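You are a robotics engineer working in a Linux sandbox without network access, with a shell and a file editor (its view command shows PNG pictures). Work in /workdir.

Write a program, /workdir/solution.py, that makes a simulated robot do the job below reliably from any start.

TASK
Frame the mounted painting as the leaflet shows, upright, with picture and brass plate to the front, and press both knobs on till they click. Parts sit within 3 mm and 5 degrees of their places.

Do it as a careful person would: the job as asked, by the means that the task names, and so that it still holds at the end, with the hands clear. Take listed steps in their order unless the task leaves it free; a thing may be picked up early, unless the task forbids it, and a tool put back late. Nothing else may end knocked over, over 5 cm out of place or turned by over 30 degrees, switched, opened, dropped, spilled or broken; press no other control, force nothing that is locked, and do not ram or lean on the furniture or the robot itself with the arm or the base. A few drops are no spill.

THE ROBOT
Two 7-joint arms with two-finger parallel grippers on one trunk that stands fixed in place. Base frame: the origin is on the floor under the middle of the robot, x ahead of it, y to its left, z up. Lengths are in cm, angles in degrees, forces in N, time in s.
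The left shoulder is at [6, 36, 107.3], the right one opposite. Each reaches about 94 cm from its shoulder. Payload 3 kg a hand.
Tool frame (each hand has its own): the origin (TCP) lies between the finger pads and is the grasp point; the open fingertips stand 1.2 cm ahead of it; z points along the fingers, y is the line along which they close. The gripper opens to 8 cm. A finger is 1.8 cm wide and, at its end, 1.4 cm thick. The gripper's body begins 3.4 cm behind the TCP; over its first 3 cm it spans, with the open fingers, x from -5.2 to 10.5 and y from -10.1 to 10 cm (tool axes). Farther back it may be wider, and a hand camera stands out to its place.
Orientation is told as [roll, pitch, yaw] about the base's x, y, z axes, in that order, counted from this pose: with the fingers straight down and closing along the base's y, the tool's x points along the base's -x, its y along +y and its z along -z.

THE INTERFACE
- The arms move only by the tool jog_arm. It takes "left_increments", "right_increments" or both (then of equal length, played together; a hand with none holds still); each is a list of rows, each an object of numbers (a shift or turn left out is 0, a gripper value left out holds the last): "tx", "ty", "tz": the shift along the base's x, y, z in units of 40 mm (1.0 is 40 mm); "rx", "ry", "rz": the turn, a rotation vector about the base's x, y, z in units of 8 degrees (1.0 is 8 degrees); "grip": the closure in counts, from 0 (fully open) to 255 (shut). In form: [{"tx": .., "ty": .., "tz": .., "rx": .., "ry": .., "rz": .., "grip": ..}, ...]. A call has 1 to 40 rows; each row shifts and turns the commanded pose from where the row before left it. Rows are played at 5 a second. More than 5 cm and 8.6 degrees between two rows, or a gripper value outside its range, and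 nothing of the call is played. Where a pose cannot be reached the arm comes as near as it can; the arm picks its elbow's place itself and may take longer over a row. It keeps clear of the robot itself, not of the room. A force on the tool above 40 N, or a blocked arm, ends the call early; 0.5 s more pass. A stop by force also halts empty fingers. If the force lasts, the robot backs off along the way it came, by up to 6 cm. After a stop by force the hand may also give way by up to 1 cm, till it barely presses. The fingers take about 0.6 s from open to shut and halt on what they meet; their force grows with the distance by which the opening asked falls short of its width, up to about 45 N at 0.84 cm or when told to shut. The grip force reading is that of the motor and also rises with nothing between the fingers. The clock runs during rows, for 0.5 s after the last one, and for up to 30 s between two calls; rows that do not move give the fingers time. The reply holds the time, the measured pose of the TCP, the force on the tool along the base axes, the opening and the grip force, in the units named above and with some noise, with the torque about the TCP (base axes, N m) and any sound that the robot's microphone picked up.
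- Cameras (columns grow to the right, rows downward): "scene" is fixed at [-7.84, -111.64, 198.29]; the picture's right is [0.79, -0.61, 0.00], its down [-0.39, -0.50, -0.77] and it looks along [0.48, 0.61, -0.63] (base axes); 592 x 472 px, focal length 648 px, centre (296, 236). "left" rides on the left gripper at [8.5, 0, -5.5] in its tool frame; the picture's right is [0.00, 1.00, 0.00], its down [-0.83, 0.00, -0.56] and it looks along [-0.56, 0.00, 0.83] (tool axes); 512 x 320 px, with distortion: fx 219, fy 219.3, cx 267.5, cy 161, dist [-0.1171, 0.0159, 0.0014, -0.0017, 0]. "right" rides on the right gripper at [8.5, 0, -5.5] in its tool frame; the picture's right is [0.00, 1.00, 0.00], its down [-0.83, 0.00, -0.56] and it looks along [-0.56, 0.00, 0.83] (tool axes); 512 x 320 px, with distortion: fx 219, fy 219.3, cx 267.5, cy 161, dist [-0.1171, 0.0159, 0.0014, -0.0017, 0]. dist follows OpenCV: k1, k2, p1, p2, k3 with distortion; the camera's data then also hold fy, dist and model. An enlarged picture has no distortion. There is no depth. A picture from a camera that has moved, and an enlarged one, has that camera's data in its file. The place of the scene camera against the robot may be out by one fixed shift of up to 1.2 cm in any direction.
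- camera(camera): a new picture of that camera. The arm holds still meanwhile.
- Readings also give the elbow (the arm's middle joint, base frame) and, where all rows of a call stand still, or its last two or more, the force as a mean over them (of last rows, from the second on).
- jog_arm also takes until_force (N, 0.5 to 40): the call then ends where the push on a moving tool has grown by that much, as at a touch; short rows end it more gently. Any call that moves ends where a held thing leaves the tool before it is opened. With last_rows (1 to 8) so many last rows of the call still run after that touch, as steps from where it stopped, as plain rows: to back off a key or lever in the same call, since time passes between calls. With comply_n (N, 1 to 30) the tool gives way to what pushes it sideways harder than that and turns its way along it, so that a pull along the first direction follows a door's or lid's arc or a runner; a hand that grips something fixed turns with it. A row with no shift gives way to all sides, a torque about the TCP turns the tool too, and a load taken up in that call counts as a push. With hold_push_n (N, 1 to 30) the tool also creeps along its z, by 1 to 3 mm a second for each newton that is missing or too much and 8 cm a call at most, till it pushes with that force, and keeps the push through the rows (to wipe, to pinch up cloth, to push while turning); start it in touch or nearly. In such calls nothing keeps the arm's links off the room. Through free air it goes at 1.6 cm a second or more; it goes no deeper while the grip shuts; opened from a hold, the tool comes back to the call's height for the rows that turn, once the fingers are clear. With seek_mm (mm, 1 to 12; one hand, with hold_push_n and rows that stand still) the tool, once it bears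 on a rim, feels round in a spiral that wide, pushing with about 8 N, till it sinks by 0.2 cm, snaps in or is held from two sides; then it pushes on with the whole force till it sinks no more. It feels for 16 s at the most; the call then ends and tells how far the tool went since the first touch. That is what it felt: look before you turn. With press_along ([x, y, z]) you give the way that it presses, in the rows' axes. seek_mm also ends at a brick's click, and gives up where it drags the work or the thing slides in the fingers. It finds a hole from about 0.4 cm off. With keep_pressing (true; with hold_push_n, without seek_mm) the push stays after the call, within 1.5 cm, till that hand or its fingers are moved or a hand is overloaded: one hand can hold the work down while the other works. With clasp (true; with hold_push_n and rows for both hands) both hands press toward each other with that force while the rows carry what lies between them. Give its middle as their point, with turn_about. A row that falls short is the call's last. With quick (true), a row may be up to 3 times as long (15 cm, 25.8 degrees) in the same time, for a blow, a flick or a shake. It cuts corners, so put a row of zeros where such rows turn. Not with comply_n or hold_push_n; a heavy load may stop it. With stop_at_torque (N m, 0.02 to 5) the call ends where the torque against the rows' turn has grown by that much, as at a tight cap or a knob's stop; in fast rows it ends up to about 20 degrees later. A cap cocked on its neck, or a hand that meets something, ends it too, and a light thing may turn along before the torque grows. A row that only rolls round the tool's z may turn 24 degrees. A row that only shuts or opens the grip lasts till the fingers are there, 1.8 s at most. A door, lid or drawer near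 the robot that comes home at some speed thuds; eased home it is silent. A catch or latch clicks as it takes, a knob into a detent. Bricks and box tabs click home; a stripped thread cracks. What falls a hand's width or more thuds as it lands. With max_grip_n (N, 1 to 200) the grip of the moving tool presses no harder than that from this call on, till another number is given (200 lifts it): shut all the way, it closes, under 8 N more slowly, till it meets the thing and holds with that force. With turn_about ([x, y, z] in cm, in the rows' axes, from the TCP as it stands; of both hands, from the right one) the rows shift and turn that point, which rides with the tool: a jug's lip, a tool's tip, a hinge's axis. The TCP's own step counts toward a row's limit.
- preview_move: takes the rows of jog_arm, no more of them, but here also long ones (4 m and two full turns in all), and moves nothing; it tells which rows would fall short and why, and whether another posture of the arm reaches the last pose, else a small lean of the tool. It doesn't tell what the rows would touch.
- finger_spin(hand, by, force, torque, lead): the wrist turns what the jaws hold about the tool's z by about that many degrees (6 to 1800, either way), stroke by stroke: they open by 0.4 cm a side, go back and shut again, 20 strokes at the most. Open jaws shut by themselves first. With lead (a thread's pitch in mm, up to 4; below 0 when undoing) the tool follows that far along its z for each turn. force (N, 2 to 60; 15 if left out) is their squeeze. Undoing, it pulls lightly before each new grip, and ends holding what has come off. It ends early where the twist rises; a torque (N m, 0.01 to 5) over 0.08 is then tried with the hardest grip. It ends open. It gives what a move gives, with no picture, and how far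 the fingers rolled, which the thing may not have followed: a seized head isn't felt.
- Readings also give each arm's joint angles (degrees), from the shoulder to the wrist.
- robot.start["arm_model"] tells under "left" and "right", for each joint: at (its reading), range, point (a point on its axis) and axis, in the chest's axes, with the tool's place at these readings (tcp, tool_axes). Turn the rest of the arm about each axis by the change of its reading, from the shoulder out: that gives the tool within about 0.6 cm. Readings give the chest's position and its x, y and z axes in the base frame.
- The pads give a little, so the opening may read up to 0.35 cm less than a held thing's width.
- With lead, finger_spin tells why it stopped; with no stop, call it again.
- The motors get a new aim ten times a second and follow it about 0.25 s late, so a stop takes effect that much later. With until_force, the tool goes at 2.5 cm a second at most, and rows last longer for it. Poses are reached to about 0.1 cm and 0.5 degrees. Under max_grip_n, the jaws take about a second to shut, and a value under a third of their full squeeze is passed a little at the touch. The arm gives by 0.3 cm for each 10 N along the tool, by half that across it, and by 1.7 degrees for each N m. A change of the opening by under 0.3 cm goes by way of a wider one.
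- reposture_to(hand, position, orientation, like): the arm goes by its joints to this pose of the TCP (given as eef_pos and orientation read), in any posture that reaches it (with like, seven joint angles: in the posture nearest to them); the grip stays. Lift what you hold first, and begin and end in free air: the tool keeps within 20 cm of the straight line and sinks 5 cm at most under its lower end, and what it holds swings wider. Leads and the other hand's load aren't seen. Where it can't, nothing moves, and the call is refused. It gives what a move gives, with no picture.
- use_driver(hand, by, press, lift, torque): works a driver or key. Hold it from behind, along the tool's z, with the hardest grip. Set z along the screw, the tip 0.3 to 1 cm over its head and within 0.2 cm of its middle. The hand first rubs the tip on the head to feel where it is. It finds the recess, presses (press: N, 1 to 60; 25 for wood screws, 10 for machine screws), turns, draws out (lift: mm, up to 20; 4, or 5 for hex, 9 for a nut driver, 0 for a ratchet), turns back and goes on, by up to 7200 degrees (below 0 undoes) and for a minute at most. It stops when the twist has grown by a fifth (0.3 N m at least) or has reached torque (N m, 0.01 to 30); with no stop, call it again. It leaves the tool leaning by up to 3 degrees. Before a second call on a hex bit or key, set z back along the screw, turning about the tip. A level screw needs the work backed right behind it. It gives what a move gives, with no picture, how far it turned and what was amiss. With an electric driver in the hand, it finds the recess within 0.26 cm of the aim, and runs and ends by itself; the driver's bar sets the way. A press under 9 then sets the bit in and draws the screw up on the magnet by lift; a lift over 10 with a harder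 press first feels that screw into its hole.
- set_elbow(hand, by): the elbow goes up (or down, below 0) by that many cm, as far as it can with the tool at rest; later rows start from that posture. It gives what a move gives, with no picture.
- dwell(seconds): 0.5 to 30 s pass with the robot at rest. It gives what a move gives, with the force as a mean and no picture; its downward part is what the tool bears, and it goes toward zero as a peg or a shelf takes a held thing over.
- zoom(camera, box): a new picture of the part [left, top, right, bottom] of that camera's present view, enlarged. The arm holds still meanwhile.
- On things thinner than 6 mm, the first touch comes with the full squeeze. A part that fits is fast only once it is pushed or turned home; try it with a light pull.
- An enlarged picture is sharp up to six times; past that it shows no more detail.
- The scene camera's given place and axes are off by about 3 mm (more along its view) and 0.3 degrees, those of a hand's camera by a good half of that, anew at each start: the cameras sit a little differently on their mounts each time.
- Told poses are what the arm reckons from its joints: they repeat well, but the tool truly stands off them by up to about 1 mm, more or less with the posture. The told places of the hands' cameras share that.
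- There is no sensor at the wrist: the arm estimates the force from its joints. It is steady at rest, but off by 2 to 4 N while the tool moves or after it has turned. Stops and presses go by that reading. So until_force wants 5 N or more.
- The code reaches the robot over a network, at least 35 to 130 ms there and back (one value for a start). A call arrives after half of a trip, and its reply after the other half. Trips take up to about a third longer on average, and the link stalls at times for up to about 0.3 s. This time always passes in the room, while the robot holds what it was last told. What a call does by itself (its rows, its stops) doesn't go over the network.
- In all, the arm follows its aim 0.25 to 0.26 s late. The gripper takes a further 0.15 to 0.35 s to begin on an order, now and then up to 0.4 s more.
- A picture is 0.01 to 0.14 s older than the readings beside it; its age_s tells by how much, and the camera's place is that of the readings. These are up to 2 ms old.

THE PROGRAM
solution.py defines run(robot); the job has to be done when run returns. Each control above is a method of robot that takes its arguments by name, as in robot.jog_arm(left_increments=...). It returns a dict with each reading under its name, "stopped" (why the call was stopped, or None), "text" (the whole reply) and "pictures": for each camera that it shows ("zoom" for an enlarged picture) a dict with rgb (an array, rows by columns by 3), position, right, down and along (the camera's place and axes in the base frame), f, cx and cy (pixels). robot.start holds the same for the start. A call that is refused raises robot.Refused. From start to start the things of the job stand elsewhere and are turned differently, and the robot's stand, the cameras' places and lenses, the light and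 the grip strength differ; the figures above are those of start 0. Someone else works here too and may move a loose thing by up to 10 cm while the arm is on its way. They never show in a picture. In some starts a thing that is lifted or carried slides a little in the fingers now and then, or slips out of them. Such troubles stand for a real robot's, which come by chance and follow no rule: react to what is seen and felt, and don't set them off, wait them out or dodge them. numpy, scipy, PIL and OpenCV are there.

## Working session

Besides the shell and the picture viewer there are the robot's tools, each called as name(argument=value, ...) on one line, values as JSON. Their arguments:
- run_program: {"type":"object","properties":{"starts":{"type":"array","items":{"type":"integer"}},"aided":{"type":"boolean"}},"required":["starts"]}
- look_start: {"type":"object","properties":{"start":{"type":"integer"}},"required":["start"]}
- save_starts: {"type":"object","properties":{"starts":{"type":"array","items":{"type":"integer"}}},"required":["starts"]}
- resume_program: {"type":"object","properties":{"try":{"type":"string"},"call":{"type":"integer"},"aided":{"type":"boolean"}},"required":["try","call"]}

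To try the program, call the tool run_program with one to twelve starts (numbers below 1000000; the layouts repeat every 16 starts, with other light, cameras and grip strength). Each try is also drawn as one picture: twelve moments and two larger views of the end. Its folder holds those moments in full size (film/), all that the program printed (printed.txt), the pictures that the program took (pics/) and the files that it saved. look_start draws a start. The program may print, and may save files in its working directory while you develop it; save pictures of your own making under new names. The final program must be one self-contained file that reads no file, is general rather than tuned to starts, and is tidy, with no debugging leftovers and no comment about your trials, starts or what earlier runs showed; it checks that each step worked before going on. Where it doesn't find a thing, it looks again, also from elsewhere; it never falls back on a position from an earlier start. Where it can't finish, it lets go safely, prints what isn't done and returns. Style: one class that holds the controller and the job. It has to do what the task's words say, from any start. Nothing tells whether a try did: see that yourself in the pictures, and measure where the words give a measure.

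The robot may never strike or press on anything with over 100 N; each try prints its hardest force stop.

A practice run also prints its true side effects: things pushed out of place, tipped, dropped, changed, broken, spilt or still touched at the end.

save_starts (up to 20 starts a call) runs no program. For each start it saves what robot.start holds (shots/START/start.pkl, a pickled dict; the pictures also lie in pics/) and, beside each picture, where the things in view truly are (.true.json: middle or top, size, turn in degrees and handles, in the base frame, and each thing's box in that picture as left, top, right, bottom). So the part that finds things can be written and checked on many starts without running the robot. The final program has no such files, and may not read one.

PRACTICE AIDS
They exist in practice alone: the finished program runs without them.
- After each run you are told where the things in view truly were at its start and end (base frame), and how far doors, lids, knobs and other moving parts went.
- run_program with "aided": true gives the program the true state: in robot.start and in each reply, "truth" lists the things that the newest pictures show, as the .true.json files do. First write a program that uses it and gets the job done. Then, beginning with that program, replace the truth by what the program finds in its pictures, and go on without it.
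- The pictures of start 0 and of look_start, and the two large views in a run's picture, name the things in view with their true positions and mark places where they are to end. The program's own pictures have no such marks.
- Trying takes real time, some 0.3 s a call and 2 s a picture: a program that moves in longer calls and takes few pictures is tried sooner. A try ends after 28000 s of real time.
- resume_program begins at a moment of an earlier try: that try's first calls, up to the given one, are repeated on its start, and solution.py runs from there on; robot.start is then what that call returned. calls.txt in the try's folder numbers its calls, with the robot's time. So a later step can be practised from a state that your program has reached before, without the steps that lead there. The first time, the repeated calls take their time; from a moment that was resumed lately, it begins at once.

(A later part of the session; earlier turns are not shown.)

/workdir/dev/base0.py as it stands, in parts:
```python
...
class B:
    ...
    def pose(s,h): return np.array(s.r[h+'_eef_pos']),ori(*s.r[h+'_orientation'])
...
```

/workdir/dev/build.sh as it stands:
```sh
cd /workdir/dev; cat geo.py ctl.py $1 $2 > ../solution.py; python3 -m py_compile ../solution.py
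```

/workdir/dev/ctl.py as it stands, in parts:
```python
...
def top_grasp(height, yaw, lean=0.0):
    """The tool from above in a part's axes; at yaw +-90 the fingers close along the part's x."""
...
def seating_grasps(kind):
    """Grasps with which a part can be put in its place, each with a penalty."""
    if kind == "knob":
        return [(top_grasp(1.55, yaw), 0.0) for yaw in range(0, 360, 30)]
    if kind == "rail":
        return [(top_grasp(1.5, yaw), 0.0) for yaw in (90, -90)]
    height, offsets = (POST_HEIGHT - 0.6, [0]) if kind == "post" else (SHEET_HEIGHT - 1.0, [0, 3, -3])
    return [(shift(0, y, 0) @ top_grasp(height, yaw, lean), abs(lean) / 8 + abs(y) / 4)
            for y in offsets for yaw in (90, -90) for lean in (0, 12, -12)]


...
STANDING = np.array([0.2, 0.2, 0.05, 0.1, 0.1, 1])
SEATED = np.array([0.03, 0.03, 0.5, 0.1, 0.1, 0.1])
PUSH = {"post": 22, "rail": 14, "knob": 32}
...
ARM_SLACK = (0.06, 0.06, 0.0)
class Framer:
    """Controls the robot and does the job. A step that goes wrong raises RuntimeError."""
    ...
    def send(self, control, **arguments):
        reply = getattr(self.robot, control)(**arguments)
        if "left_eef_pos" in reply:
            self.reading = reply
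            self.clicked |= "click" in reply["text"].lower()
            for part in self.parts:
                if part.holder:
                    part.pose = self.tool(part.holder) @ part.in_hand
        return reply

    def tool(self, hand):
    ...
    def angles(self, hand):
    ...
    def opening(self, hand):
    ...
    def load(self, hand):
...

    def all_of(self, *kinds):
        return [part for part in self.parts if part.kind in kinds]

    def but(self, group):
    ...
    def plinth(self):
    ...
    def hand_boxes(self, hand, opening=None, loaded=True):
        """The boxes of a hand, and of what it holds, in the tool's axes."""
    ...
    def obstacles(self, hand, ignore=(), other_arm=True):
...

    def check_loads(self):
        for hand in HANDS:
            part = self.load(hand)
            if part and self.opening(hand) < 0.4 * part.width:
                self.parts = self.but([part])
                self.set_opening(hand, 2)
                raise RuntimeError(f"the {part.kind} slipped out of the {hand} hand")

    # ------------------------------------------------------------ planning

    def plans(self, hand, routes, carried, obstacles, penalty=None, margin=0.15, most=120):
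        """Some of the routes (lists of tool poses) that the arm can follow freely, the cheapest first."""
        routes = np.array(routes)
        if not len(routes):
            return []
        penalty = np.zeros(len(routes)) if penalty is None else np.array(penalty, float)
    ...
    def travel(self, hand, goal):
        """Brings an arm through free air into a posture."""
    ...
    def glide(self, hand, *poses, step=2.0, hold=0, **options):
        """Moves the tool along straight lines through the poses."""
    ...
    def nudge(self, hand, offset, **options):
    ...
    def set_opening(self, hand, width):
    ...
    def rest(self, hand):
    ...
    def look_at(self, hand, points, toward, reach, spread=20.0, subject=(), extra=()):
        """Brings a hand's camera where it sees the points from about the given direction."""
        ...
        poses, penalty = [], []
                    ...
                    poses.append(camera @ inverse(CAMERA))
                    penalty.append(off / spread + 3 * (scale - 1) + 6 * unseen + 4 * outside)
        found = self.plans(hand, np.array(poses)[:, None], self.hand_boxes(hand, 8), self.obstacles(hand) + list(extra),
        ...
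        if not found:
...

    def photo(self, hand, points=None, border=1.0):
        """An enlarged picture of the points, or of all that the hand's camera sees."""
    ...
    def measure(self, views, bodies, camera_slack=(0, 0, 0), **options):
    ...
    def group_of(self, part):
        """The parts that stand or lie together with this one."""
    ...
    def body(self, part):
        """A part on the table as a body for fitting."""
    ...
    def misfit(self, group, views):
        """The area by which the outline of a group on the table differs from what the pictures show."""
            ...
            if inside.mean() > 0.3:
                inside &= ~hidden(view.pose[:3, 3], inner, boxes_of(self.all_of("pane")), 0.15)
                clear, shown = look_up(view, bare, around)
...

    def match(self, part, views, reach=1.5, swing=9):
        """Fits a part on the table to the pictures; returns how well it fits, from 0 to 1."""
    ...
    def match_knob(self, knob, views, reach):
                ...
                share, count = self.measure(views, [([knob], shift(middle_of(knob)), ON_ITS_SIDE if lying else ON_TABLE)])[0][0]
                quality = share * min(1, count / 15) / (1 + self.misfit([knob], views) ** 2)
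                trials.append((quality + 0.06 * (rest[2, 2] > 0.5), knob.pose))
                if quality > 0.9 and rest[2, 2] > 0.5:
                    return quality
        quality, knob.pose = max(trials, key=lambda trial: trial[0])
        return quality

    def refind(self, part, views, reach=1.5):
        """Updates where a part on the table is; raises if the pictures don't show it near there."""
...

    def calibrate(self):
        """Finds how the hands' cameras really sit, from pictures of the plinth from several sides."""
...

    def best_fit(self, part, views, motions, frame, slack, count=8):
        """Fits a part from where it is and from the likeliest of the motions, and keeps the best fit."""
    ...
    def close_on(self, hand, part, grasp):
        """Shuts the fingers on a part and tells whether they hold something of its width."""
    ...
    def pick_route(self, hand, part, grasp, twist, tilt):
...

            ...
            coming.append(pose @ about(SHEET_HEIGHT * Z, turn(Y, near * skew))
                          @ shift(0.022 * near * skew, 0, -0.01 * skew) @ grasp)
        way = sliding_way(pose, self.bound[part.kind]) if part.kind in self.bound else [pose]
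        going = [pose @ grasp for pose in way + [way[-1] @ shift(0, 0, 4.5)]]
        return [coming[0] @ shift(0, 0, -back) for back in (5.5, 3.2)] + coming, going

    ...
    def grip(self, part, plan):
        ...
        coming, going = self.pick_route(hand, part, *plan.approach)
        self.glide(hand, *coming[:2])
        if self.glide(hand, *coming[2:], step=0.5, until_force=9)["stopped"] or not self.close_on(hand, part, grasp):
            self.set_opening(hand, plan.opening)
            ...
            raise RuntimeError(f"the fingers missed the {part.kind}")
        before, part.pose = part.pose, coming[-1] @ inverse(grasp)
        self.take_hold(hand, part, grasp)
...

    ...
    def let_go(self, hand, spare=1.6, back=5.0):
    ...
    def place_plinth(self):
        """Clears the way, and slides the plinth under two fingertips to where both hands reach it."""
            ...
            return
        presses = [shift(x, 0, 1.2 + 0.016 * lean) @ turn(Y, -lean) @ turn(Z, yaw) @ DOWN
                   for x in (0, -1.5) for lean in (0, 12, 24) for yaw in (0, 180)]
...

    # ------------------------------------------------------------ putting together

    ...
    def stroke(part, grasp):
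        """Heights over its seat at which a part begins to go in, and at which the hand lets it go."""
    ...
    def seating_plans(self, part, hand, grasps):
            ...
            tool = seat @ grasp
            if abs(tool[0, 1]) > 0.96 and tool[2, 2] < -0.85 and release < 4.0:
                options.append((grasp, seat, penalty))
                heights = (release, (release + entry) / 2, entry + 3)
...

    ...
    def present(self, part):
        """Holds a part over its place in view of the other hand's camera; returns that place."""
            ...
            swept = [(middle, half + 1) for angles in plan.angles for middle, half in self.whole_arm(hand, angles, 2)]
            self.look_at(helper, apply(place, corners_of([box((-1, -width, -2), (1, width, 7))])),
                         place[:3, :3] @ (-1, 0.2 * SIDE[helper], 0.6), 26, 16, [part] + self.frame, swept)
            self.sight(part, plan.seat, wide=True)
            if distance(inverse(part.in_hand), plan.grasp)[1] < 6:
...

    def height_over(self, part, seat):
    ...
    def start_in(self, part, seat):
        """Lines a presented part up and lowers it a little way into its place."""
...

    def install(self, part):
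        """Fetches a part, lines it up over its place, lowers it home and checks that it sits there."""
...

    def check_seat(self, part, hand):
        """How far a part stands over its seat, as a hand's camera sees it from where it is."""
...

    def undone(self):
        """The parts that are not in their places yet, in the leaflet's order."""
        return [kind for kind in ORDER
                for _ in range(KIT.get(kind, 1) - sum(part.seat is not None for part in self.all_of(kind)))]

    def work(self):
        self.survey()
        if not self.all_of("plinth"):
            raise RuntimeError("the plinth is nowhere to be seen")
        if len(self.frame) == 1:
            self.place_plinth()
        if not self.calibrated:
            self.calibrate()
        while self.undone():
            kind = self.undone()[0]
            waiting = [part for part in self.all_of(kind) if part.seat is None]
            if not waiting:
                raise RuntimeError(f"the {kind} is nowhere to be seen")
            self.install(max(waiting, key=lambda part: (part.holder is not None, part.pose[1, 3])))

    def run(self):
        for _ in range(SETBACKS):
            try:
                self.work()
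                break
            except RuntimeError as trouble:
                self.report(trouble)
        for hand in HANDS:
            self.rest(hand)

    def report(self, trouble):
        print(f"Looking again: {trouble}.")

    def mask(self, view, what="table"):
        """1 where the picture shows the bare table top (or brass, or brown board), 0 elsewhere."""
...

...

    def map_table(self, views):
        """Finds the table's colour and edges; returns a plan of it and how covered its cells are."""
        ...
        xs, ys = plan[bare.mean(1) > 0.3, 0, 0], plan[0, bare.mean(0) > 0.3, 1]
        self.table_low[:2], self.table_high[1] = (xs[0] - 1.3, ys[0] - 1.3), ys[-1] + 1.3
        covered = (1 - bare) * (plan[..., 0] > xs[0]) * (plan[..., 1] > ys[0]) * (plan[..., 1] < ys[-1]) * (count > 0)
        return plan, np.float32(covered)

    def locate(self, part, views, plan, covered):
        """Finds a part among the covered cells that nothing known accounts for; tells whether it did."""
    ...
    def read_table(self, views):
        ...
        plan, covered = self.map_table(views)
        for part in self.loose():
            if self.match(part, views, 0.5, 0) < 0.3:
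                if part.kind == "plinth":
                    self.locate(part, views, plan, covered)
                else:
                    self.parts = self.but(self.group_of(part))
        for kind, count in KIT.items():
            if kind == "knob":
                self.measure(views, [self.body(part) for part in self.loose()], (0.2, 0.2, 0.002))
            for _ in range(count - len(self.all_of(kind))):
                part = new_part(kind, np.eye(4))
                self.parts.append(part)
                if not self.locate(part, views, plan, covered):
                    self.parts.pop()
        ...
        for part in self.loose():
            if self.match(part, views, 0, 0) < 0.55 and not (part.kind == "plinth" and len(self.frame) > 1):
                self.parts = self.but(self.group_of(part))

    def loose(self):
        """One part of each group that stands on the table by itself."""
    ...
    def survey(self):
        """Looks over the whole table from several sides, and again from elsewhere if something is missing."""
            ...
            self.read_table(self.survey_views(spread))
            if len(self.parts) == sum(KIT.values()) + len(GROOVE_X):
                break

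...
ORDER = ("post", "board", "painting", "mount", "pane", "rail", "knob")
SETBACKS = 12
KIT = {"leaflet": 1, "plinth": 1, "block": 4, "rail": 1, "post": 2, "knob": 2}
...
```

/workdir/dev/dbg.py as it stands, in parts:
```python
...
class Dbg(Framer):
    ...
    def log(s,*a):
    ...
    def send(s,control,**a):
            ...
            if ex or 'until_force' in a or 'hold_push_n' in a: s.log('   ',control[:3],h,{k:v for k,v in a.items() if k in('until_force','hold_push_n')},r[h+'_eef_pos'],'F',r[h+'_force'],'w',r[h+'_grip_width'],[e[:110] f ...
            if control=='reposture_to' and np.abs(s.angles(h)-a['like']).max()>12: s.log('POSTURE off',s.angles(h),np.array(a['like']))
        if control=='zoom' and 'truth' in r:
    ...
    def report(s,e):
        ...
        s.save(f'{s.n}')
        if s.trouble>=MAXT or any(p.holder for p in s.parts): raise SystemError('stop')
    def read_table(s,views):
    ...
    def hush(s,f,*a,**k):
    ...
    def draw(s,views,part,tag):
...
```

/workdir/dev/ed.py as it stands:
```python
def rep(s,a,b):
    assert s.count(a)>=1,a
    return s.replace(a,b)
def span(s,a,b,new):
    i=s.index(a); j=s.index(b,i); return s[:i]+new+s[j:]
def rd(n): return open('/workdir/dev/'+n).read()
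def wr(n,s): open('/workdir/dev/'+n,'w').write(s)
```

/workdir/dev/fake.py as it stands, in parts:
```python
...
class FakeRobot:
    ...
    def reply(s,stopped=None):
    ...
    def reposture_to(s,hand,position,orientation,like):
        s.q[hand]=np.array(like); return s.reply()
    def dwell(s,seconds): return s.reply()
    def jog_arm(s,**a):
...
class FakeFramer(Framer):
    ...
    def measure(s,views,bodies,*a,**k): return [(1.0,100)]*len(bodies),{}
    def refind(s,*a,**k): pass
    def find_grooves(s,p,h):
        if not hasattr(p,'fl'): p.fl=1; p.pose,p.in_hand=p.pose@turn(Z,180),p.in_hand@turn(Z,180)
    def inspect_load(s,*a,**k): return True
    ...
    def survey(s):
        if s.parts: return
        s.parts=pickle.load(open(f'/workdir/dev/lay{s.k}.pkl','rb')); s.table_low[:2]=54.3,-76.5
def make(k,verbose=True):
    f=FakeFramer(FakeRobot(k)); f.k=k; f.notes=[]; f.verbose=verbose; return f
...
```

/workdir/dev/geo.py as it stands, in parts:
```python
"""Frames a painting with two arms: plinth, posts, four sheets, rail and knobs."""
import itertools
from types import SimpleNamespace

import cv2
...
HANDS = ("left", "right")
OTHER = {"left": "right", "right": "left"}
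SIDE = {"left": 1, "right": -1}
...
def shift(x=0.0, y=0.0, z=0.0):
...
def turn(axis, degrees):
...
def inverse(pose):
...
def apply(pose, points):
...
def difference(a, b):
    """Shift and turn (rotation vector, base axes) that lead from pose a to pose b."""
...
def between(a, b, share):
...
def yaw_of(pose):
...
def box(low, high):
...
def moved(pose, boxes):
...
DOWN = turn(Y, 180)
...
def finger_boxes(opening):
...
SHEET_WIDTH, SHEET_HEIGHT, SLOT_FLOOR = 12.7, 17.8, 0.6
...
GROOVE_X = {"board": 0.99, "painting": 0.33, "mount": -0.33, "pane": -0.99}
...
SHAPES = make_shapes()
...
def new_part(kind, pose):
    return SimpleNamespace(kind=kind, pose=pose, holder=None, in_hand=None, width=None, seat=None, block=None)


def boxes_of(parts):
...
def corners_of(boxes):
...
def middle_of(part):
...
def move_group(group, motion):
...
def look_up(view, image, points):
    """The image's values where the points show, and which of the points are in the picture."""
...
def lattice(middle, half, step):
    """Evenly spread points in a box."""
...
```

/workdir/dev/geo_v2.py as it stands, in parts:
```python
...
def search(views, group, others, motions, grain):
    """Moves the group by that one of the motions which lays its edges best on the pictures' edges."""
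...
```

View /tmp/a.png

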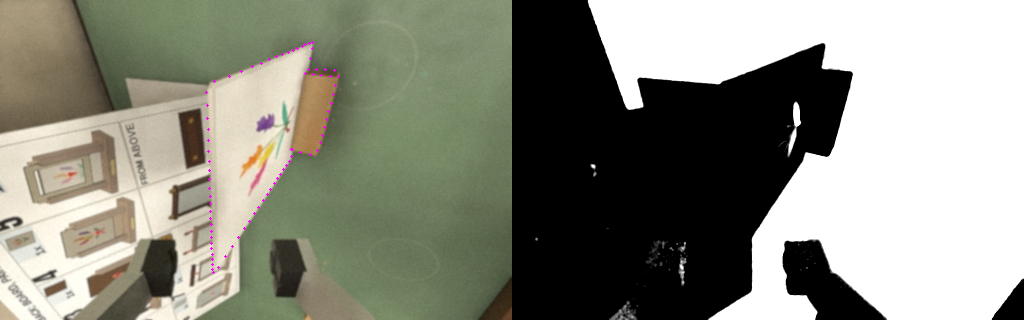

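```bash
cd /workdir/dev; export OMP_NUM_THREADS=1 OPENBLAS_NUM_THREADS=1; cp ctl.py ctl_v3.py; cp geo.py geo_v3.py
python3 - <<'E'
from ed import *
c=rd('ctl.py')
c=rep(c,'boxes_of(self.all_of("pane")), 0.15)','boxes_of(self.all_of(*GROOVE_X)), 0.15)')
# knob must look like brass
c=rep(c,'''        quality, knob.pose = max(trials, key=lambda trial: trial[0])
        return quality
''','''        quality, knob.pose = max(trials, key=lambda trial: trial[0])
        return quality
''')
c=rep(c,'''                quality = share * min(1, count / 15) / (1 + self.misfit([knob], views) ** 2)
''','''                quality = share * min(1, count / 15) / (1 + self.misfit([knob], views) ** 2)
                quality *= min(1, 2 * self.colour_share(views, "brass", lattice(shift(middle_of(knob)), [0.4] * 3, 0.2)))
''')
c=rep(c,'''    def map_table(self, views):''','''    def colour_share(self, views, what, points):
        """The share of the points that show a colour, in the views that have them in the picture."""
        looks = [look_up(view, self.mask(view, what), points) for view in views]
        return float(np.median([values[shown].mean() for values, shown in looks if shown.mean() > 0.5] or [0]))

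    def map_table(self, views):''')
# slips
c=span(c,"    def check_loads","    # ------------------------------------------------------------ planning",'''    def check_loads(self):
        for hand in HANDS:
            part = self.load(hand)
            if part and self.opening(hand) < 0.2 * part.width:
                part.holder, self.parts = None, self.but([part])
                self.set_opening(hand, 2)
                raise RuntimeError(f"the {part.kind} slipped out of the {hand} hand")

''')
c=rep(c,'''self.clicked |= "click" in reply["text"].lower()''','''self.clicked |= bool(re.search("heard:.*(snap|click)", reply["text"]))''')
# deeper sheet grasp
c=rep(c,"(SHEET_HEIGHT - 1.0, [0, 3, -3])","(SHEET_HEIGHT - 1.9, [0, 3, -3])")
c=rep(c,"@ shift(0.022 * near * skew, 0, -0.01 * skew) @ grasp)","@ shift(0.03 * near * skew) @ grasp)")
c=rep(c,"for back in (5.5, 3.2)] + coming","for back in (6.4, 3.2)] + coming")
c=span(c,"        self.glide(hand, *coming[:2])\n","        before, part.pose = part.pose, coming[-1]",'''        self.glide(hand, coming[0])
        blocked = self.glide(hand, *coming[1:3], step=0.5, until_force=9)["stopped"] or not self.still_there(part, hand)
        if not blocked and plan.approach[2] and block:
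            blocked = self.glide(hand, *coming[3:], step=0.5, until_force=9)["stopped"]
        if blocked or not self.close_on(hand, part, grasp):
            self.set_opening(hand, plan.opening)
            self.glide(hand, *[pose for pose in coming[2::-1] if pose[2, 3] > self.tool(hand)[2, 3] - 1], step=0.8)
            raise RuntimeError(f"the fingers missed the {part.kind}")
''')
c=rep(c,'''    def calibrate(self):''','''    def still_there(self, part, hand):
        """Whether a hand's camera, from where it is, shows a part's edges where they should be."""
        group, before = self.group_of(part), part.pose
        share, count = self.measure([self.photo(hand, corners_of(boxes_of(group)), 1.5)], [self.body(part)])[0][0]
        move_group(group, before @ inverse(part.pose))
        return share > 0.45 or count < 15

    def calibrate(self):''')
# dragging
c=span(c,"        presses = [shift(x, 0, 1.2","    # ------------------------------------------------------------ putting together",'''        self.drag(plinth, place)
        self.refind(plinth, [self.photo(self.dragger)], 2.5)

''')
c=rep(c,'''        self.drag(plinth, place)
        self.refind(plinth, [self.photo(self.dragger)], 2.5)
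''','''        tips = [shift(x) @ turn(Z, yaw) for x in (0, -1.5) for yaw in (0, 180)]
        self.drag(plinth, place, [(tip, abs(tip[0, 3]) / 3) for tip in tips], 8)

    def drag(self, part, place, tips, opening):
        """Slides a flat part to a place under two fingertips. tips: frames on its top for them, with penalties."""
        presses, penalty = [], []
        for (tip, cost), lean in itertools.product(tips, (0, 12, -12, 24, -24, 36, -36)):
            press = tip @ turn(Y, lean) @ DOWN
            lowest = corners_of(moved(inverse(tip) @ press, finger_boxes(opening)))[:, 2].min()
            presses.append(tip @ shift(0, 0, -lowest) @ inverse(tip) @ press)
            penalty.append(cost + abs(lean) / 50)
        way = [between(part.pose, place, share) for share in np.linspace(0, 1, 5)]
        routes = [[shift(0, 0, 6) @ place @ press] + [pose @ press for pose in way[::-1]]
                  + [shift(0, 0, 7) @ part.pose @ press] for press in presses]
        found = [plan for hand in HANDS for plan in self.plans(
            hand, routes, self.hand_boxes(hand, opening), self.obstacles(hand, [part], other_arm=False), penalty, 0.1)]
        if not found:
            raise RuntimeError(f"no hand can slide the {part.kind}")
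        plan = min(found, key=lambda plan: plan.cost)
        hand, press = plan.hand, presses[plan.index]
        self.rest(OTHER[hand])
        self.set_opening(hand, opening)
        self.travel(hand, plan.angles[-1])
        self.refind(part, [self.photo(hand)])
        self.glide(hand, shift(0, 0, 7) @ part.pose @ press)
        blocked = self.glide(hand, shift(0, 0, 1) @ part.pose @ press, step=0.5, until_force=9)["stopped"]
        if blocked or not self.still_there(part, hand) \\
                or not self.nudge(hand, -1.8 * Z, step=0.25, until_force=6)["stopped"]:
            self.nudge(hand, 6 * Z)
            raise RuntimeError(f"the fingers missed the {part.kind}")
        self.nudge(hand, (0, 0, 0), hold=4, hold_push_n=12, press_along=[0, 0, -1])
        start, touch = part.pose, inverse(part.pose) @ self.tool(hand)
        self.glide(hand, *[between(start, place, share) @ touch for share in (0.25, 0.5, 0.75, 1)], step=0.7,
                   hold_push_n=12, press_along=[0, 0, -1])
        motion = self.tool(hand) @ inverse(start @ touch)
        part.pose = shift(*(motion @ start)[:2, 3], start[2, 3]) @ turn(Z, yaw_of(motion)) @ shift(-start[:3, 3]) @ start
        self.nudge(hand, 7 * Z)
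        self.refind(part, [self.photo(hand)], 2.5)
''')
# presenting knobs
c=rep(c,'''            self.look_at(helper, apply(place, corners_of([box((-1, -width, -2), (1, width, 7))])),
                         place[:3, :3] @ (-1, 0.2 * SIDE[helper], 0.6), 26, 16, [part] + self.frame, swept)
''','''            toward, top = place[:3, :3] @ (-1, 0.2 * SIDE[helper], 0.6), 7
            if part.kind == "knob":
                gap = self.tool(hand)[:3, 0]
                toward, top = gap * np.sign(gap @ (-1, 0.5 * SIDE[helper], 0)) + 0.3 * Z, 4
            self.look_at(helper, apply(place, corners_of([box((-1, -width, -2), (1, width, top))])),
                         toward, 26, 16, [part] + self.frame, swept)
''')
c=rep(c,'''            if abs(tool[0, 1]) > 0.96 and tool[2, 2] < -0.85 and release < 4.0:
                options.append((grasp, seat, penalty))''','''            if abs(tool[int(part.kind == "knob"), 1]) > 0.8 and tool[2, 2] < -0.85 and release < 4.5:
                options.append((grasp, seat, penalty))''')
c=span(c,"    def install(self","    def undone",'''    def push_home(self, part, seat):
        """Lowers a sheet as far as the fingers can go with it; presses any other part into its place."""
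        hand, height = part.holder, self.height_over(part, seat)
        if part.kind in GROOVE_X:
            release = self.stroke(part, inverse(part.in_hand))[1]
            for _ in range(3):
                self.nudge(hand, (release - self.height_over(part, seat)) * Z, step=0.5, until_force=9)
                if self.height_over(part, seat) < release + 1.0:
                    break
        else:
            self.nudge(hand, -(height + 0.5 + 0.03 * PUSH[part.kind]) * Z, step=0.15, until_force=PUSH[part.kind])

    def install(self, part):
        """Fetches a part, lines it up over its place, lowers it home and checks that it sits there."""
        seat = self.present(part)
        hand, self.clicked = part.holder, False
        try:
            self.start_in(part, seat)
            self.push_home(part, seat)
        except RuntimeError:
            if part.holder:
                self.nudge(hand, 3 * Z)
                raise
        self.let_go(hand, 1.2)
        part.seat, self.parts = seat, self.but([part]) + [part]
        self.confirm(part, hand)

    def confirm(self, part, hand):
        """Makes sure that a part is in its seat, pressing it down if it isn't home yet."""
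        quality, height = self.check_seat(part, HANDS)
        if quality < 0.6:
            self.rest(hand)
            self.look_at(OTHER[hand], corners_of(boxes_of([part])), (-0.7, 0.5 * SIDE[OTHER[hand]], 1), 26, 20, self.frame)
            quality, height = self.check_seat(part, [OTHER[hand]])
        if quality < 0.6:
            self.parts = self.but([part])
            raise RuntimeError(f"the {part.kind} is not in its place")
        part.pose = self.plinth.pose @ shift(0, 0, height) @ part.seat
        part.home = height < 0.25 and (self.clicked or part.kind != "knob")
        if not part.home:
            self.press(part)

    def check_seat(self, part, hands):
        """How well the cameras, from where they are, show a part over its seat, and how high it stands there."""
        part.pose = self.plinth.pose @ part.seat
        views = [self.photo(hand, corners_of(boxes_of([part])), 3.0) for hand in hands]
        self.measure(views, [([other for other in self.frame if other is not part], self.plinth.pose, STANDING)], ARM_SLACK)
        part.pose = self.plinth.pose @ part.seat
        lifts = np.array([shift(0, 0, z) for z in np.arange(0, self.stroke(part, np.eye(4))[0], 0.1)])
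        return self.best_fit(part, views, lifts, part.pose, SEATED, 3), self.height_over(part, part.seat)

    def press(self, part):
        """Presses with shut fingers on the top of a part that stands in its seat but isn't home."""
        top = corners_of(SHAPES[part.kind].boxes)[:, 2].max()
        presses = [self.plinth.pose @ shift(part.seat[:3, 3]) @ top_grasp(top + 1.2, yaw) for yaw in range(0, 360, 90)]
        height = max(self.height_over(part, part.seat), 0)
        routes = [[shift(0, 0, z) @ press for z in (0.3, height + 3)] for press in presses]
        found = [plan for hand in HANDS for plan in self.plans(
            hand, routes, self.hand_boxes(hand, 0), self.obstacles(hand, [part], other_arm=False), margin=0.05)]
        if not found:
            raise RuntimeError(f"no hand can press on the {part.kind}")
        plan = min(found, key=lambda plan: plan.cost)
        hand, force = plan.hand, PUSH.get(part.kind, 10) + 4
        self.rest(OTHER[hand])
        self.set_opening(hand, 0)
        self.travel(hand, plan.angles[-1])
        self.clicked = False
        self.nudge(hand, -(height + 3.5 + 0.03 * force) * Z, step=0.2, until_force=force)
        self.nudge(hand, Z)
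        self.nudge(hand, -1.6 * Z, step=0.15, until_force=6)
        height = self.tool(hand)[2, 3] - presses[plan.index][2, 3]
        self.nudge(hand, 4 * Z)
        part.pose, part.home = self.plinth.pose @ shift(0, 0, max(height, 0)) @ part.seat, height < 0.3
        if not part.home:
            raise RuntimeError(f"the {part.kind} won't go home")

''')
c=span(c,"    def undone","    def mask(",'''    def undone(self):
        """The parts that are not home yet, in the leaflet's order."""
        return [kind for kind in ORDER for _ in range(KIT.get(kind, 1) - sum(part.home for part in self.all_of(kind)))]

    def work(self):
        self.survey()
        if not self.all_of("plinth"):
            raise RuntimeError("the plinth is nowhere to be seen")
        if len(self.frame) == 1 and not self.held():
            self.place_plinth()
        if not self.calibrated:
            self.calibrate()
        while self.undone():
            kind = self.undone()[0]
            waiting = [part for part in self.all_of(kind) if not part.home]
            if not waiting:
                raise RuntimeError(f"the {kind} is nowhere to be seen")
            part = max(waiting, key=lambda part: (part.seat is not None, part.holder is not None, part.pose[1, 3]))
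            (self.install if part.seat is None else self.press)(part)

    def run(self):
        for _ in range(SETBACKS):
            try:
                self.work()
                break
            except RuntimeError as trouble:
                self.report(trouble)
        for hand in HANDS:
            self.rest(hand)

    def report(self, trouble):
        print(f"Looking again: {trouble}.")

''')
c=rep(c,'''    def all_of(self, *kinds):''','''    def held(self):
        return [part for part in self.parts if part.holder]

    def all_of(self, *kinds):''')
c=rep(c,'''        self.table_low[:2], self.table_high[1] = (xs[0] - 1.3, ys[0] - 1.3), ys[-1] + 1.3
        covered = (1 - bare) * (plan[..., 0] > xs[0]) * (plan[..., 1] > ys[0]) * (plan[..., 1] < ys[-1]) * (count > 0)
''','''        if not self.parts:
            self.table_low[:2], self.table_high[1] = (xs[0] - 1.3, ys[0] - 1.3), ys[-1] + 1.3
        on_table = ((plan[..., :2] > self.table_low[:2] + 1.3) & (plan[..., :2] < self.table_high[:2] - 1.3)).all(-1)
        covered = (1 - bare) * on_table * (count > 0)
''')
c=span(c,'''        for part in self.loose():
            if self.match(part, views, 0.5, 0) < 0.3:''','''        for kind, count in KIT.items():''','''        for part in self.loose():
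            before, group = part.pose, self.group_of(part)
            quality = self.match(part, views, 0.5, 0)
            if part.kind == "plinth" and quality < 0.45:
                if not self.locate(part, views, plan, covered) or self.match(part, views, 0, 0) < quality + 0.15:
                    move_group(group, before @ inverse(part.pose))
            elif self.held():
                move_group(group, before @ inverse(part.pose))
            elif quality < 0.3:
                self.parts = self.but(group)
        if self.held():
            return
''')
c=rep(c,'''and not (part.kind == "plinth" and len(self.frame) > 1):''','''and not (part.kind == "plinth" and self.calibrated):''')
c=rep(c,'''            if len(self.parts) == sum(KIT.values()) + len(GROOVE_X):''','''            if self.held() or len(self.parts) == sum(KIT.values()) + len(GROOVE_X):''')
c=rep(c,"+ 6 * unseen + 4 * outside)","+ 6 * unseen + 4 * outside + self.random.uniform(0, 0.3))")
wr('ctl.py',c)
g=rd('geo.py')
g=rep(g,"import itertools\n","import itertools\nimport re\n")
g=rep(g,"seat=None, block=None)","seat=None, home=False, block=None)")
wr('geo.py',g)
d=rd('dbg.py')
d=rep(d,"or any(p.holder for p in s.parts)","")
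d=rep(d,"MAXT=3","MAXT=4")
d=rep(d,"    def check_seat(",'''    def still_there(s,part,hand):
        group,before=s.group_of(part),part.pose; views=[s.photo(hand, corners_of(boxes_of(group)), 1.5)]
        share,count=s.hush(Framer.measure,views,[s.body(part)])[0][0]; d=difference(before,part.pose)
        s.log('  ',s.draw(views,part,'still'),round(share,2),count,np.r_[d]); move_group(group, before @ inverse(part.pose))
        return share > 0.45 or count < 15
    def press(s,p):
        s.log('NOTE press',p.kind); Framer.press(s,p)
    def check_seat(''')
d=rep(d,"            if control=='reposture_to' and","            if 'passed its limit' in r['text'] or 'thud' in r['text']: s.log('NOTE',ex)\n            if control=='reposture_to' and")
wr('dbg.py',d)
f=rd('fake.py')
f=rep(f,"    def refind(s,*a,**k): pass","    def refind(s,*a,**k): pass\n    def still_there(s,*a): return True\n    def check_seat(s,p,h): s.clicked=True; return 1.0,0.0")
f=rep(f,"        return s.reply()\nclass FakeFramer","        return s.reply('touch' if a.get('until_force')==6 and len(rows)==8 else None)\nclass FakeFramer")
f=rep(f,"s.table_low[:2]=54.3,-76.5","s.table_low[:2]=54.3,-76.5\n        for p in s.parts: p.home=False")
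wr('fake.py',f)
E
(python3 fake.py 0 1 2 3 4 5 6 7 > /tmp/f1.txt 2>&1 &  python3 fake.py 8 9 10 11 12 13 14 15 > /tmp/f2.txt 2>&1; wait); cat /tmp/f1.txt /tmp/f2.txt | cut -c1-260
```

```text
0 OK 354 calls 66 pics 27 s park rail [ 62. -64.]; park post [66. 26.]; park knob [ 58. -30.]; park knob [ 58. -36.]; slide mount [-4.  0.] -10; board l (0, 30) y0 c3.7; painting r (0, 6) y0 c1.4
1 OK 344 calls 66 pics 25 s park rail [ 64. -50.]; park post [ 68. -64.]; park knob [ 60. -28.]; park knob [ 58. -42.]; slide mount [-5. -3.] 0; board l (0, 24) y0 c2.8; painting r (0, 30) y0 c3.4
2 OK 371 calls 68 pics 26 s park rail [ 60. -32.]; park post [ 66. -62.]; park knob [ 58. -64.]; park knob [ 78. -64.]; slide pane [ 1. -2.] -50; slide painting [2. 0.] -10; slide pane [1. 4.] -30; board l (0, 30) y0 c3.4
3 OK 367 calls 66 pics 28 s park rail [ 72. -62.]; park post [70. 26.]; park knob [ 60. -26.]; park knob [ 58. -30.]; slide pane [ 1. -6.] -40; board l (0, 36) y0 c6.0; painting r (0, 6) y0 c1.6
4 FAIL the left camera finds no place to look from ['report', 'run', 'work', 'install', 'present', 'look_at'] 19 s park rail [ 60. -32.]; park post [60. 20.]; park knob [ 66. -42.]; park knob [ 68. -36.]; board l (0, 30) y0 c5.9; painting r (0, 6) y0 c3.2
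5 OK 345 calls 65 pics 23 s park rail [ 60. -46.]; park post [58. 20.]; park knob [ 68. -40.]; park knob [ 58. -26.]; board l (0, 24) y0 c3.0; painting r (0, 12) y0 c2.1; pane r (0, 6) y0 c1.5
6 OK 331 calls 65 pics 26 s park rail [ 62. -50.]; park post [58. 16.]; park knob [ 58. -32.]; park knob [ 66. -42.]; board l (0, 18) y3 c3.1; painting r (0, 36) y-3 c5.3
7 OK 342 calls 65 pics 24 s park rail [60. 20.]; park post [ 82. -46.]; park knob [ 58. -30.]; park knob [ 82. -38.]; board l (0, 12) y3 c2.8; painting r (0, 30) y0 c4.3
8 OK 355 calls 66 pics 28 s park rail [ 76. -60.]; park post [ 68. -62.]; park knob [ 60. -26.]; park knob [ 58. -54.]; slide pane [ 0. -2.] -50; board l (0, 12) y3 c2.5
9 OK 342 calls 65 pics 27 s park rail [ 60. -32.]; park post [ 66. -64.]; park knob [ 66. -36.]; park knob [58. 16.]; board l (0, 30) y0 c3.3; painting r (0, 6) y0 c1.3
10 OK 332 calls 65 pics 26 s park rail [ 60. -34.]; park post [ 66. -58.]; park knob [ 68. -40.]; park knob [ 66. -46.]; board l (0, 42) y0 c7.3; painting r (0, 12) y0 c1.9; mount r (0, 6) y0 c0.7
11 OK 343 calls 65 pics 27 s park rail [60. 20.]; park post [ 58. -58.]; park knob [ 60. -26.]; park knob [ 58. -40.]; board l (0, 24) y3 c3.6; painting r (0, 18) y0 c2.5
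12 OK 348 calls 65 pics 25 s park rail [60. 20.]; park post [ 78. -62.]; park knob [ 60. -36.]; park knob [ 58. -54.]; board l (0, 36) y0 c5.3; painting r (0, 12) y0 c1.9
13 OK 355 calls 65 pics 25 s park rail [ 62. -46.]; park post [ 76. -60.]; park knob [ 60. -30.]; park knob [ 58. -36.]; board l (0, 12) y0 c1.9; painting r (0, 12) y3 c3.4
14 OK 358 calls 65 pics 28 s park rail [ 60. -52.]; park post [68. 24.]; park knob [ 58. -36.]; park knob [ 68. -64.]; painting r (0, 36) y0 c4.4
15 OK 350 calls 66 pics 24 s park rail [ 60. -46.]; park post [ 66. -60.]; park knob [ 70. -38.]; park knob [58. 18.]; slide mount [-6. -2.] -20; board l (0, 42) y3 c5.5; painting r (0, 6) y0 c1.3
```

```bash
cd /workdir/dev; export OMP_NUM_THREADS=1 OPENBLAS_NUM_THREADS=1
python3 - <<'E'
from ed import *
c=rd('ctl.py')
c=rep(c,'''        if not found:
            raise RuntimeError(f"the {hand} camera finds no place to look from")
''','''        if not found:
            if spread > 50:
                raise RuntimeError(f"the {hand} camera finds no place to look from")
            return self.look_at(hand, points, toward, 1.1 * reach, spread + 16, subject, extra)
''')
wr('ctl.py',c)
E
python3 fake.py 4 4 4 | head -1 | cut -c1-200; sh build.sh dbg.py
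```

```text
4 OK 340 calls 65 pics 21 s park rail [ 60. -32.]; park post [60. 20.]; park knob [ 66. -42.]; park knob [ 68. -36.]; board l (0, 30) y0 c5.9; painting r (0, 6) y0 c3.2
```

run_program(starts=[32,33,34,35,36,37])

```text
start 32: the program ran to its end; ended at 1002 s after 722 calls; force stops 0; side effects: none; picture: runs/016_start32/film.png
truly, at the start (base frame, cm): frame plinth middle [83.1, -18.1, 76.2], turned -72.0 degrees; grooved post middle [82.2, -0.5, 76.6], turned -97.0 degrees; grooved post middle [75.9, -32.7, 76.6], turned -90.0 degrees; clear pane middle [68.7, -47.7, 84.5], turned -103.0 degrees; window mount middle [74.9, 18.5, 84.5], turned -85.0 degrees; mounted painting middle [84.6, -40.3, 84.5], turned -90.0 degrees; backing board middle [89.9, 10.3, 84.5], turned -100.0 degrees; top rail middle [61.5, -14.6, 75.7], turned -101.0 degrees; brass knob middle [68.2, -11.0, 76.1], turned -82.0 degrees; brass knob middle [72.3, -21.7, 76.1], turned -74.0 degrees; slotted block middle [74.7, 18.5, 76.3], turned -85.0 degrees; slotted block middle [68.9, -47.7, 76.3], turned -103.0 degrees
truly, at the end (base frame, cm): frame plinth middle [64.9, -6.6, 76.2], turned -89.0 degrees; grooved post middle [64.8, 0.4, 86.6], turned -89.0 degrees; grooved post middle [65.0, -13.5, 86.6], turned 91.0 degrees; clear pane middle [63.9, -6.6, 86.3], turned -89.0 degrees; window mount middle [64.5, -6.6, 86.3], turned -89.0 degrees; mounted painting middle [65.2, -6.5, 86.3], turned -89.0 degrees; backing board middle [65.9, -6.6, 86.3], turned -89.0 degrees; top rail middle [64.9, -6.6, 96.0], turned -89.0 degrees; brass knob middle [64.8, 0.4, 97.8], turned -78.0 degrees; brass knob middle [65.0, -13.5, 97.8], turned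 -105.0 degrees
[289 433s] TROUBLE the post won't go in ['install', 'install', 'start_in']
[517 712s] TROUBLE the mount won't go in ['install', 'install', 'start_in']
 undone []

start 33: the program ran to its end; ended at 226 s after 122 calls; force stops 0; side effects: none; picture: runs/016_start33/film.png
truly, at the start (base frame, cm): frame plinth middle [77.9, -19.0, 76.2], turned -92.0 degrees; grooved post middle [70.6, 2.7, 76.6], turned -117.0 degrees; grooved post middle [71.7, -36.6, 76.6], turned -98.0 degrees; clear pane middle [76.4, -55.0, 84.5], turned -93.0 degrees; window mount middle [72.0, 16.9, 84.5], turned -65.0 degrees; mounted painting middle [91.5, -26.3, 84.5], turned -99.0 degrees; backing board middle [86.8, 10.1, 84.5], turned -97.0 degrees; top rail middle [62.9, -14.8, 75.7], turned -94.0 degrees; brass knob middle [68.3, -11.7, 76.1], turned -103.0 degrees; brass knob middle [69.9, -17.0, 76.1], turned -98.0 degrees; slotted block middle [71.8, 16.8, 76.3], turned -65.0 degrees; slotted block middle [86.6, 10.1, 76.3], turned -97.0 degrees
truly, at the end (base frame, cm): frame plinth middle [77.9, -19.0, 76.2], turned -92.0 degrees; grooved post middle [72.4, 27.8, 76.6], turned -117.0 degrees; grooved post middle [71.7, -36.6, 76.6], turned -98.0 degrees; clear pane middle [76.4, -55.0, 84.5], turned -93.0 degrees; window mount middle [72.0, 16.9, 84.5], turned -65.0 degrees; mounted painting middle [91.5, -26.3, 84.5], turned -99.0 degrees; backing board middle [86.8, 10.1, 84.5], turned -97.0 degrees; top rail middle [59.0, -21.2, 75.7], turned -94.0 degrees; brass knob middle [68.3, -11.7, 76.1], turned -103.0 degrees; brass knob middle [69.9, -17.0, 76.1], turned -98.0 degrees
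[30 77s] TROUBLE the fingers missed the rail ['place_plinth', 'park', 'park', 'pick', 'grip', 'grip']
[74 148s] TROUBLE no hand can get at the knob ['place_plinth', 'park', 'park', 'pick', 'grip', 'grip']
[100 189s] TROUBLE no hand can get at the knob ['place_plinth', 'park', 'park', 'pick', 'grip', 'grip']
[122 226s] TROUBLE no hand can get at the knob ['place_plinth', 'park', 'park', 'pick', 'grip', 'grip']
 undone ['post', 'post', 'board', 'painting', 'mount', 'pane', 'rail', 'knob', 'knob']

start 34: the program ran to its end; ended at 327 s after 187 calls; force stops 0; side effects: none; picture: runs/016_start34/film.png
truly, at the start (base frame, cm): frame plinth middle [80.0, -16.7, 76.2], turned -103.0 degrees; grooved post middle [76.3, -1.7, 76.6], turned -88.0 degrees; grooved post middle [77.9, -33.1, 76.6], turned -97.0 degrees; clear pane middle [67.9, -46.3, 84.5], turned -112.0 degrees; window mount middle [67.1, 13.9, 84.5], turned -93.0 degrees; mounted painting middle [84.1, -45.2, 84.5], turned -67.0 degrees; backing board middle [87.5, 6.7, 84.5], turned -96.0 degrees; top rail middle [60.4, -17.6, 75.7], turned -104.0 degrees; brass knob middle [70.6, -6.9, 76.1], turned -87.0 degrees; brass knob middle [67.7, -12.8, 76.1], turned -61.0 degrees; slotted block middle [66.9, 13.9, 76.3], turned -93.0 degrees; slotted block middle [68.1, -46.3, 76.3], turned -112.0 degrees; slotted block middle [84.0, -45.3, 76.3], turned -67.0 degrees
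truly, at the end (base frame, cm): frame plinth middle [80.0, -16.7, 76.2], turned -103.0 degrees; grooved post middle [80.5, -64.0, 76.6], turned -88.0 degrees; grooved post middle [77.9, -33.1, 76.6], turned -97.0 degrees; clear pane middle [67.9, -46.3, 84.5], turned -112.0 degrees; window mount middle [67.1, 13.9, 84.5], turned -93.0 degrees; mounted painting middle [84.1, -45.2, 84.5], turned -67.0 degrees; backing board middle [87.5, 6.7, 84.5], turned -96.0 degrees; top rail middle [78.2, -17.1, 78.1], turned 180.0 degrees; brass knob middle [60.2, -57.7, 76.1], turned -87.0 degrees; brass knob middle [58.3, -35.6, 76.1], turned -61.0 degrees; framing leaflet middle [105.7, -15.2, 88.3], turned -100.0 degrees; slotted block middle [87.4, 6.8, 76.3], turned -96.0 degrees; slotted block middle [84.0, -45.3, 76.3], turned -67.0 degrees; slotted block middle [68.1, -46.3, 76.3], turned -112.0 degrees; slotted block middle [66.9, 13.9, 76.3], turned -93.0 degrees
[27 66s] TROUBLE the rail is not where it was ['place_plinth', 'park', 'park', 'pick', 'grip', 'grip', 'refind', 'hush', 'refind']
[121 214s] TROUBLE the rail slipped out of the right hand ['place_plinth', 'park', 'park', 'pick', 'glide', 'check_loads']
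[156 277s] TROUBLE there is no room for the rail ['place_plinth', 'park', 'park']
[181 320s] NOTE ['heard: thud']
[187 327s] TROUBLE no hand can get at the post ['install', 'install', 'present', 'fetch', 'pick', 'grip', 'grip']
 undone ['post', 'post', 'board', 'painting', 'mount', 'pane', 'rail', 'knob', 'knob']

start 35: the program ran to its end; ended at 222 s after 125 calls; force stops 0; side effects: none; picture: runs/016_start35/film.png
truly, at the start (base frame, cm): frame plinth middle [81.8, -17.7, 76.2], turned -105.0 degrees; grooved post middle [70.9, 2.6, 76.6], turned -87.0 degrees; grooved post middle [76.2, -32.9, 76.6], turned -91.0 degrees; clear pane middle [65.6, -41.2, 84.5], turned -128.0 degrees; window mount middle [75.7, 13.2, 84.5], turned -84.0 degrees; mounted painting middle [84.7, -45.2, 84.5], turned -120.0 degrees; backing board middle [88.5, 6.1, 84.5], turned -76.0 degrees; top rail middle [63.8, -17.1, 75.7], turned -94.0 degrees; brass knob middle [70.5, -14.0, 76.1], turned -78.0 degrees; brass knob middle [72.0, -24.3, 76.1], turned -93.0 degrees; slotted block middle [65.7, -41.2, 76.3], turned -128.0 degrees; slotted block middle [75.6, 13.2, 76.3], turned -84.0 degrees
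truly, at the end (base frame, cm): frame plinth middle [81.8, -17.7, 76.2], turned -105.0 degrees; grooved post middle [70.9, 2.6, 76.6], turned -87.0 degrees; grooved post middle [76.2, -32.9, 76.6], turned -91.0 degrees; clear pane middle [65.6, -41.2, 84.5], turned -128.0 degrees; window mount middle [75.7, 13.2, 84.5], turned -84.0 degrees; mounted painting middle [84.7, -45.2, 84.5], turned -120.0 degrees; backing board middle [88.5, 6.1, 84.5], turned -76.0 degrees; top rail middle [63.8, -17.1, 75.7], turned -94.0 degrees; brass knob middle [70.5, -14.0, 76.1], turned -78.0 degrees; brass knob middle [72.0, -24.3, 76.1], turned -93.0 degrees; slotted block middle [65.7, -41.2, 76.3], turned -128.0 degrees; slotted block middle [75.6, 13.2, 76.3], turned -84.0 degrees; slotted block middle [88.4, 6.1, 76.3], turned -76.0 degrees; slotted block middle [84.6, -45.1, 76.3], turned -120.0 degrees; framing leaflet middle [104.8, -16.7, 88.3], turned -86.0 degrees
[31 76s] TROUBLE the fingers missed the rail ['place_plinth', 'park', 'park', 'pick', 'grip', 'grip']
[60 120s] TROUBLE the rail is not where it was ['place_plinth', 'park', 'park', 'pick', 'grip', 'grip', 'refind', 'hush', 'refind']
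[93 173s] TROUBLE the fingers missed the rail ['place_plinth', 'park', 'park', 'pick', 'grip', 'grip']
[125 222s] TROUBLE the fingers missed the rail ['place_plinth', 'park', 'park', 'pick', 'grip', 'grip']
 undone ['post', 'post', 'board', 'painting', 'mount', 'pane', 'rail', 'knob', 'knob']

start 36: the program ran to its end; ended at 231 s after 126 calls; force stops 0; side effects: none; picture: runs/016_start36/film.png
truly, at the start (base frame, cm): frame plinth middle [79.8, -15.3, 76.2], turned -103.0 degrees; grooved post middle [74.3, -1.4, 76.6], turned -91.0 degrees; grooved post middle [76.4, -30.7, 76.6], turned -95.0 degrees; clear pane middle [77.7, -42.9, 84.5], turned -87.0 degrees; window mount middle [71.5, 9.4, 84.5], turned -130.0 degrees; mounted painting middle [86.3, -42.4, 84.5], turned -86.0 degrees; backing board middle [89.0, 6.3, 84.5], turned -97.0 degrees; top rail middle [60.4, -24.8, 75.7], turned -95.0 degrees; brass knob middle [67.5, -11.5, 76.1], turned -115.0 degrees; brass knob middle [69.3, -22.5, 76.1], turned -87.0 degrees; slotted block middle [71.4, 9.5, 76.3], turned -130.0 degrees; slotted block middle [77.9, -42.9, 76.3], turned -87.0 degrees
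truly, at the end (base frame, cm): frame plinth middle [79.8, -15.3, 76.2], turned -103.0 degrees; grooved post middle [60.0, 19.4, 76.6], turned 179.0 degrees; grooved post middle [76.4, -30.7, 76.6], turned -95.0 degrees; clear pane middle [77.7, -42.9, 84.5], turned -87.0 degrees; window mount middle [71.5, 9.4, 84.5], turned -130.0 degrees; mounted painting middle [86.3, -42.4, 84.5], turned -86.0 degrees; backing board middle [89.0, 6.3, 84.5], turned -97.0 degrees; top rail middle [60.0, -31.8, 75.7], turned -95.0 degrees; brass knob middle [67.5, -11.5, 76.1], turned -115.0 degrees; brass knob middle [69.3, -22.5, 76.1], turned -87.0 degrees
[56 112s] TROUBLE no hand can get at the knob ['place_plinth', 'park', 'park', 'pick', 'grip', 'grip']
[83 156s] TROUBLE no hand can get at the knob ['place_plinth', 'park', 'park', 'pick', 'grip', 'grip']
[105 194s] TROUBLE no hand can get at the knob ['place_plinth', 'park', 'park', 'pick', 'grip', 'grip']
[126 231s] TROUBLE no hand can get at the knob ['place_plinth', 'park', 'park', 'pick', 'grip', 'grip']
 undone ['post', 'post', 'board', 'painting', 'mount', 'pane', 'rail', 'knob', 'knob']

start 37: the program ran to its end; ended at 857 s after 578 calls; force stops 1, the hardest at 56 N; side effects: fr glazing on the floor; picture: runs/016_start37/film.png
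truly, at the start (base frame, cm): frame plinth middle [80.0, -16.2, 76.2], turned -81.0 degrees; grooved post middle [75.9, -0.7, 76.6], turned -90.0 degrees; grooved post middle [69.5, -34.0, 76.6], turned -110.0 degrees; clear pane middle [82.1, -56.3, 84.5], turned -61.0 degrees; window mount middle [76.6, 24.7, 84.5], turned -116.0 degrees; mounted painting middle [87.6, -42.7, 84.5], turned -108.0 degrees; backing board middle [86.5, 7.3, 84.5], turned -88.0 degrees; top rail middle [60.2, -13.2, 75.7], turned -98.0 degrees; brass knob middle [67.1, -13.0, 76.1], turned -73.0 degrees; brass knob middle [67.5, -21.1, 76.1], turned -71.0 degrees; slotted block middle [76.4, 24.8, 76.3], turned -116.0 degrees; slotted block middle [86.3, 7.3, 76.3], turned -88.0 degrees; slotted block middle [87.5, -42.7, 76.3], turned -108.0 degrees; slotted block middle [82.2, -56.2, 76.3], turned -61.0 degrees
truly, at the end (base frame, cm): frame plinth middle [65.2, -6.9, 76.2], turned -88.0 degrees; grooved post middle [65.4, -13.8, 86.6], turned 92.0 degrees; grooved post middle [65.1, 0.0, 86.6], turned -88.0 degrees; clear pane middle [31.1, -18.4, 0.1], turned -45.0 degrees; window mount middle [64.9, -6.9, 86.3], turned -88.0 degrees; mounted painting middle [65.6, -6.9, 86.3], turned -88.0 degrees; backing board middle [66.2, -6.8, 86.3], turned -88.0 degrees; top rail middle [65.2, -6.9, 96.0], turned -88.0 degrees; brass knob middle [65.4, -13.8, 97.8], turned -103.0 degrees; brass knob middle [65.1, 0.1, 97.8], turned -75.0 degrees
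[27 60s] TROUBLE the rail is not where it was ['place_plinth', 'park', 'park', 'pick', 'grip', 'grip', 'refind', 'hush', 'refind']
[252 402s]    m0252_034_post_best 0.99 [ 0.94 -0.16  0.14  0.23  3.   -0.22] NOTE slid
[422 628s] NOTE press pane
[428 639s] NOTE ['stopped (right hand): the force on the tool passed its limit at 56 N (the readings are from after the stop); the commanded pose is now the mea
[428 639s] TROUBLE the right arm was stopped on its way ['install', 'install', 'confirm', 'press', 'press', 'travel']
[429 640s] NOTE ['heard: thud, thud']
[454 680s] NOTE press pane
 undone []
```

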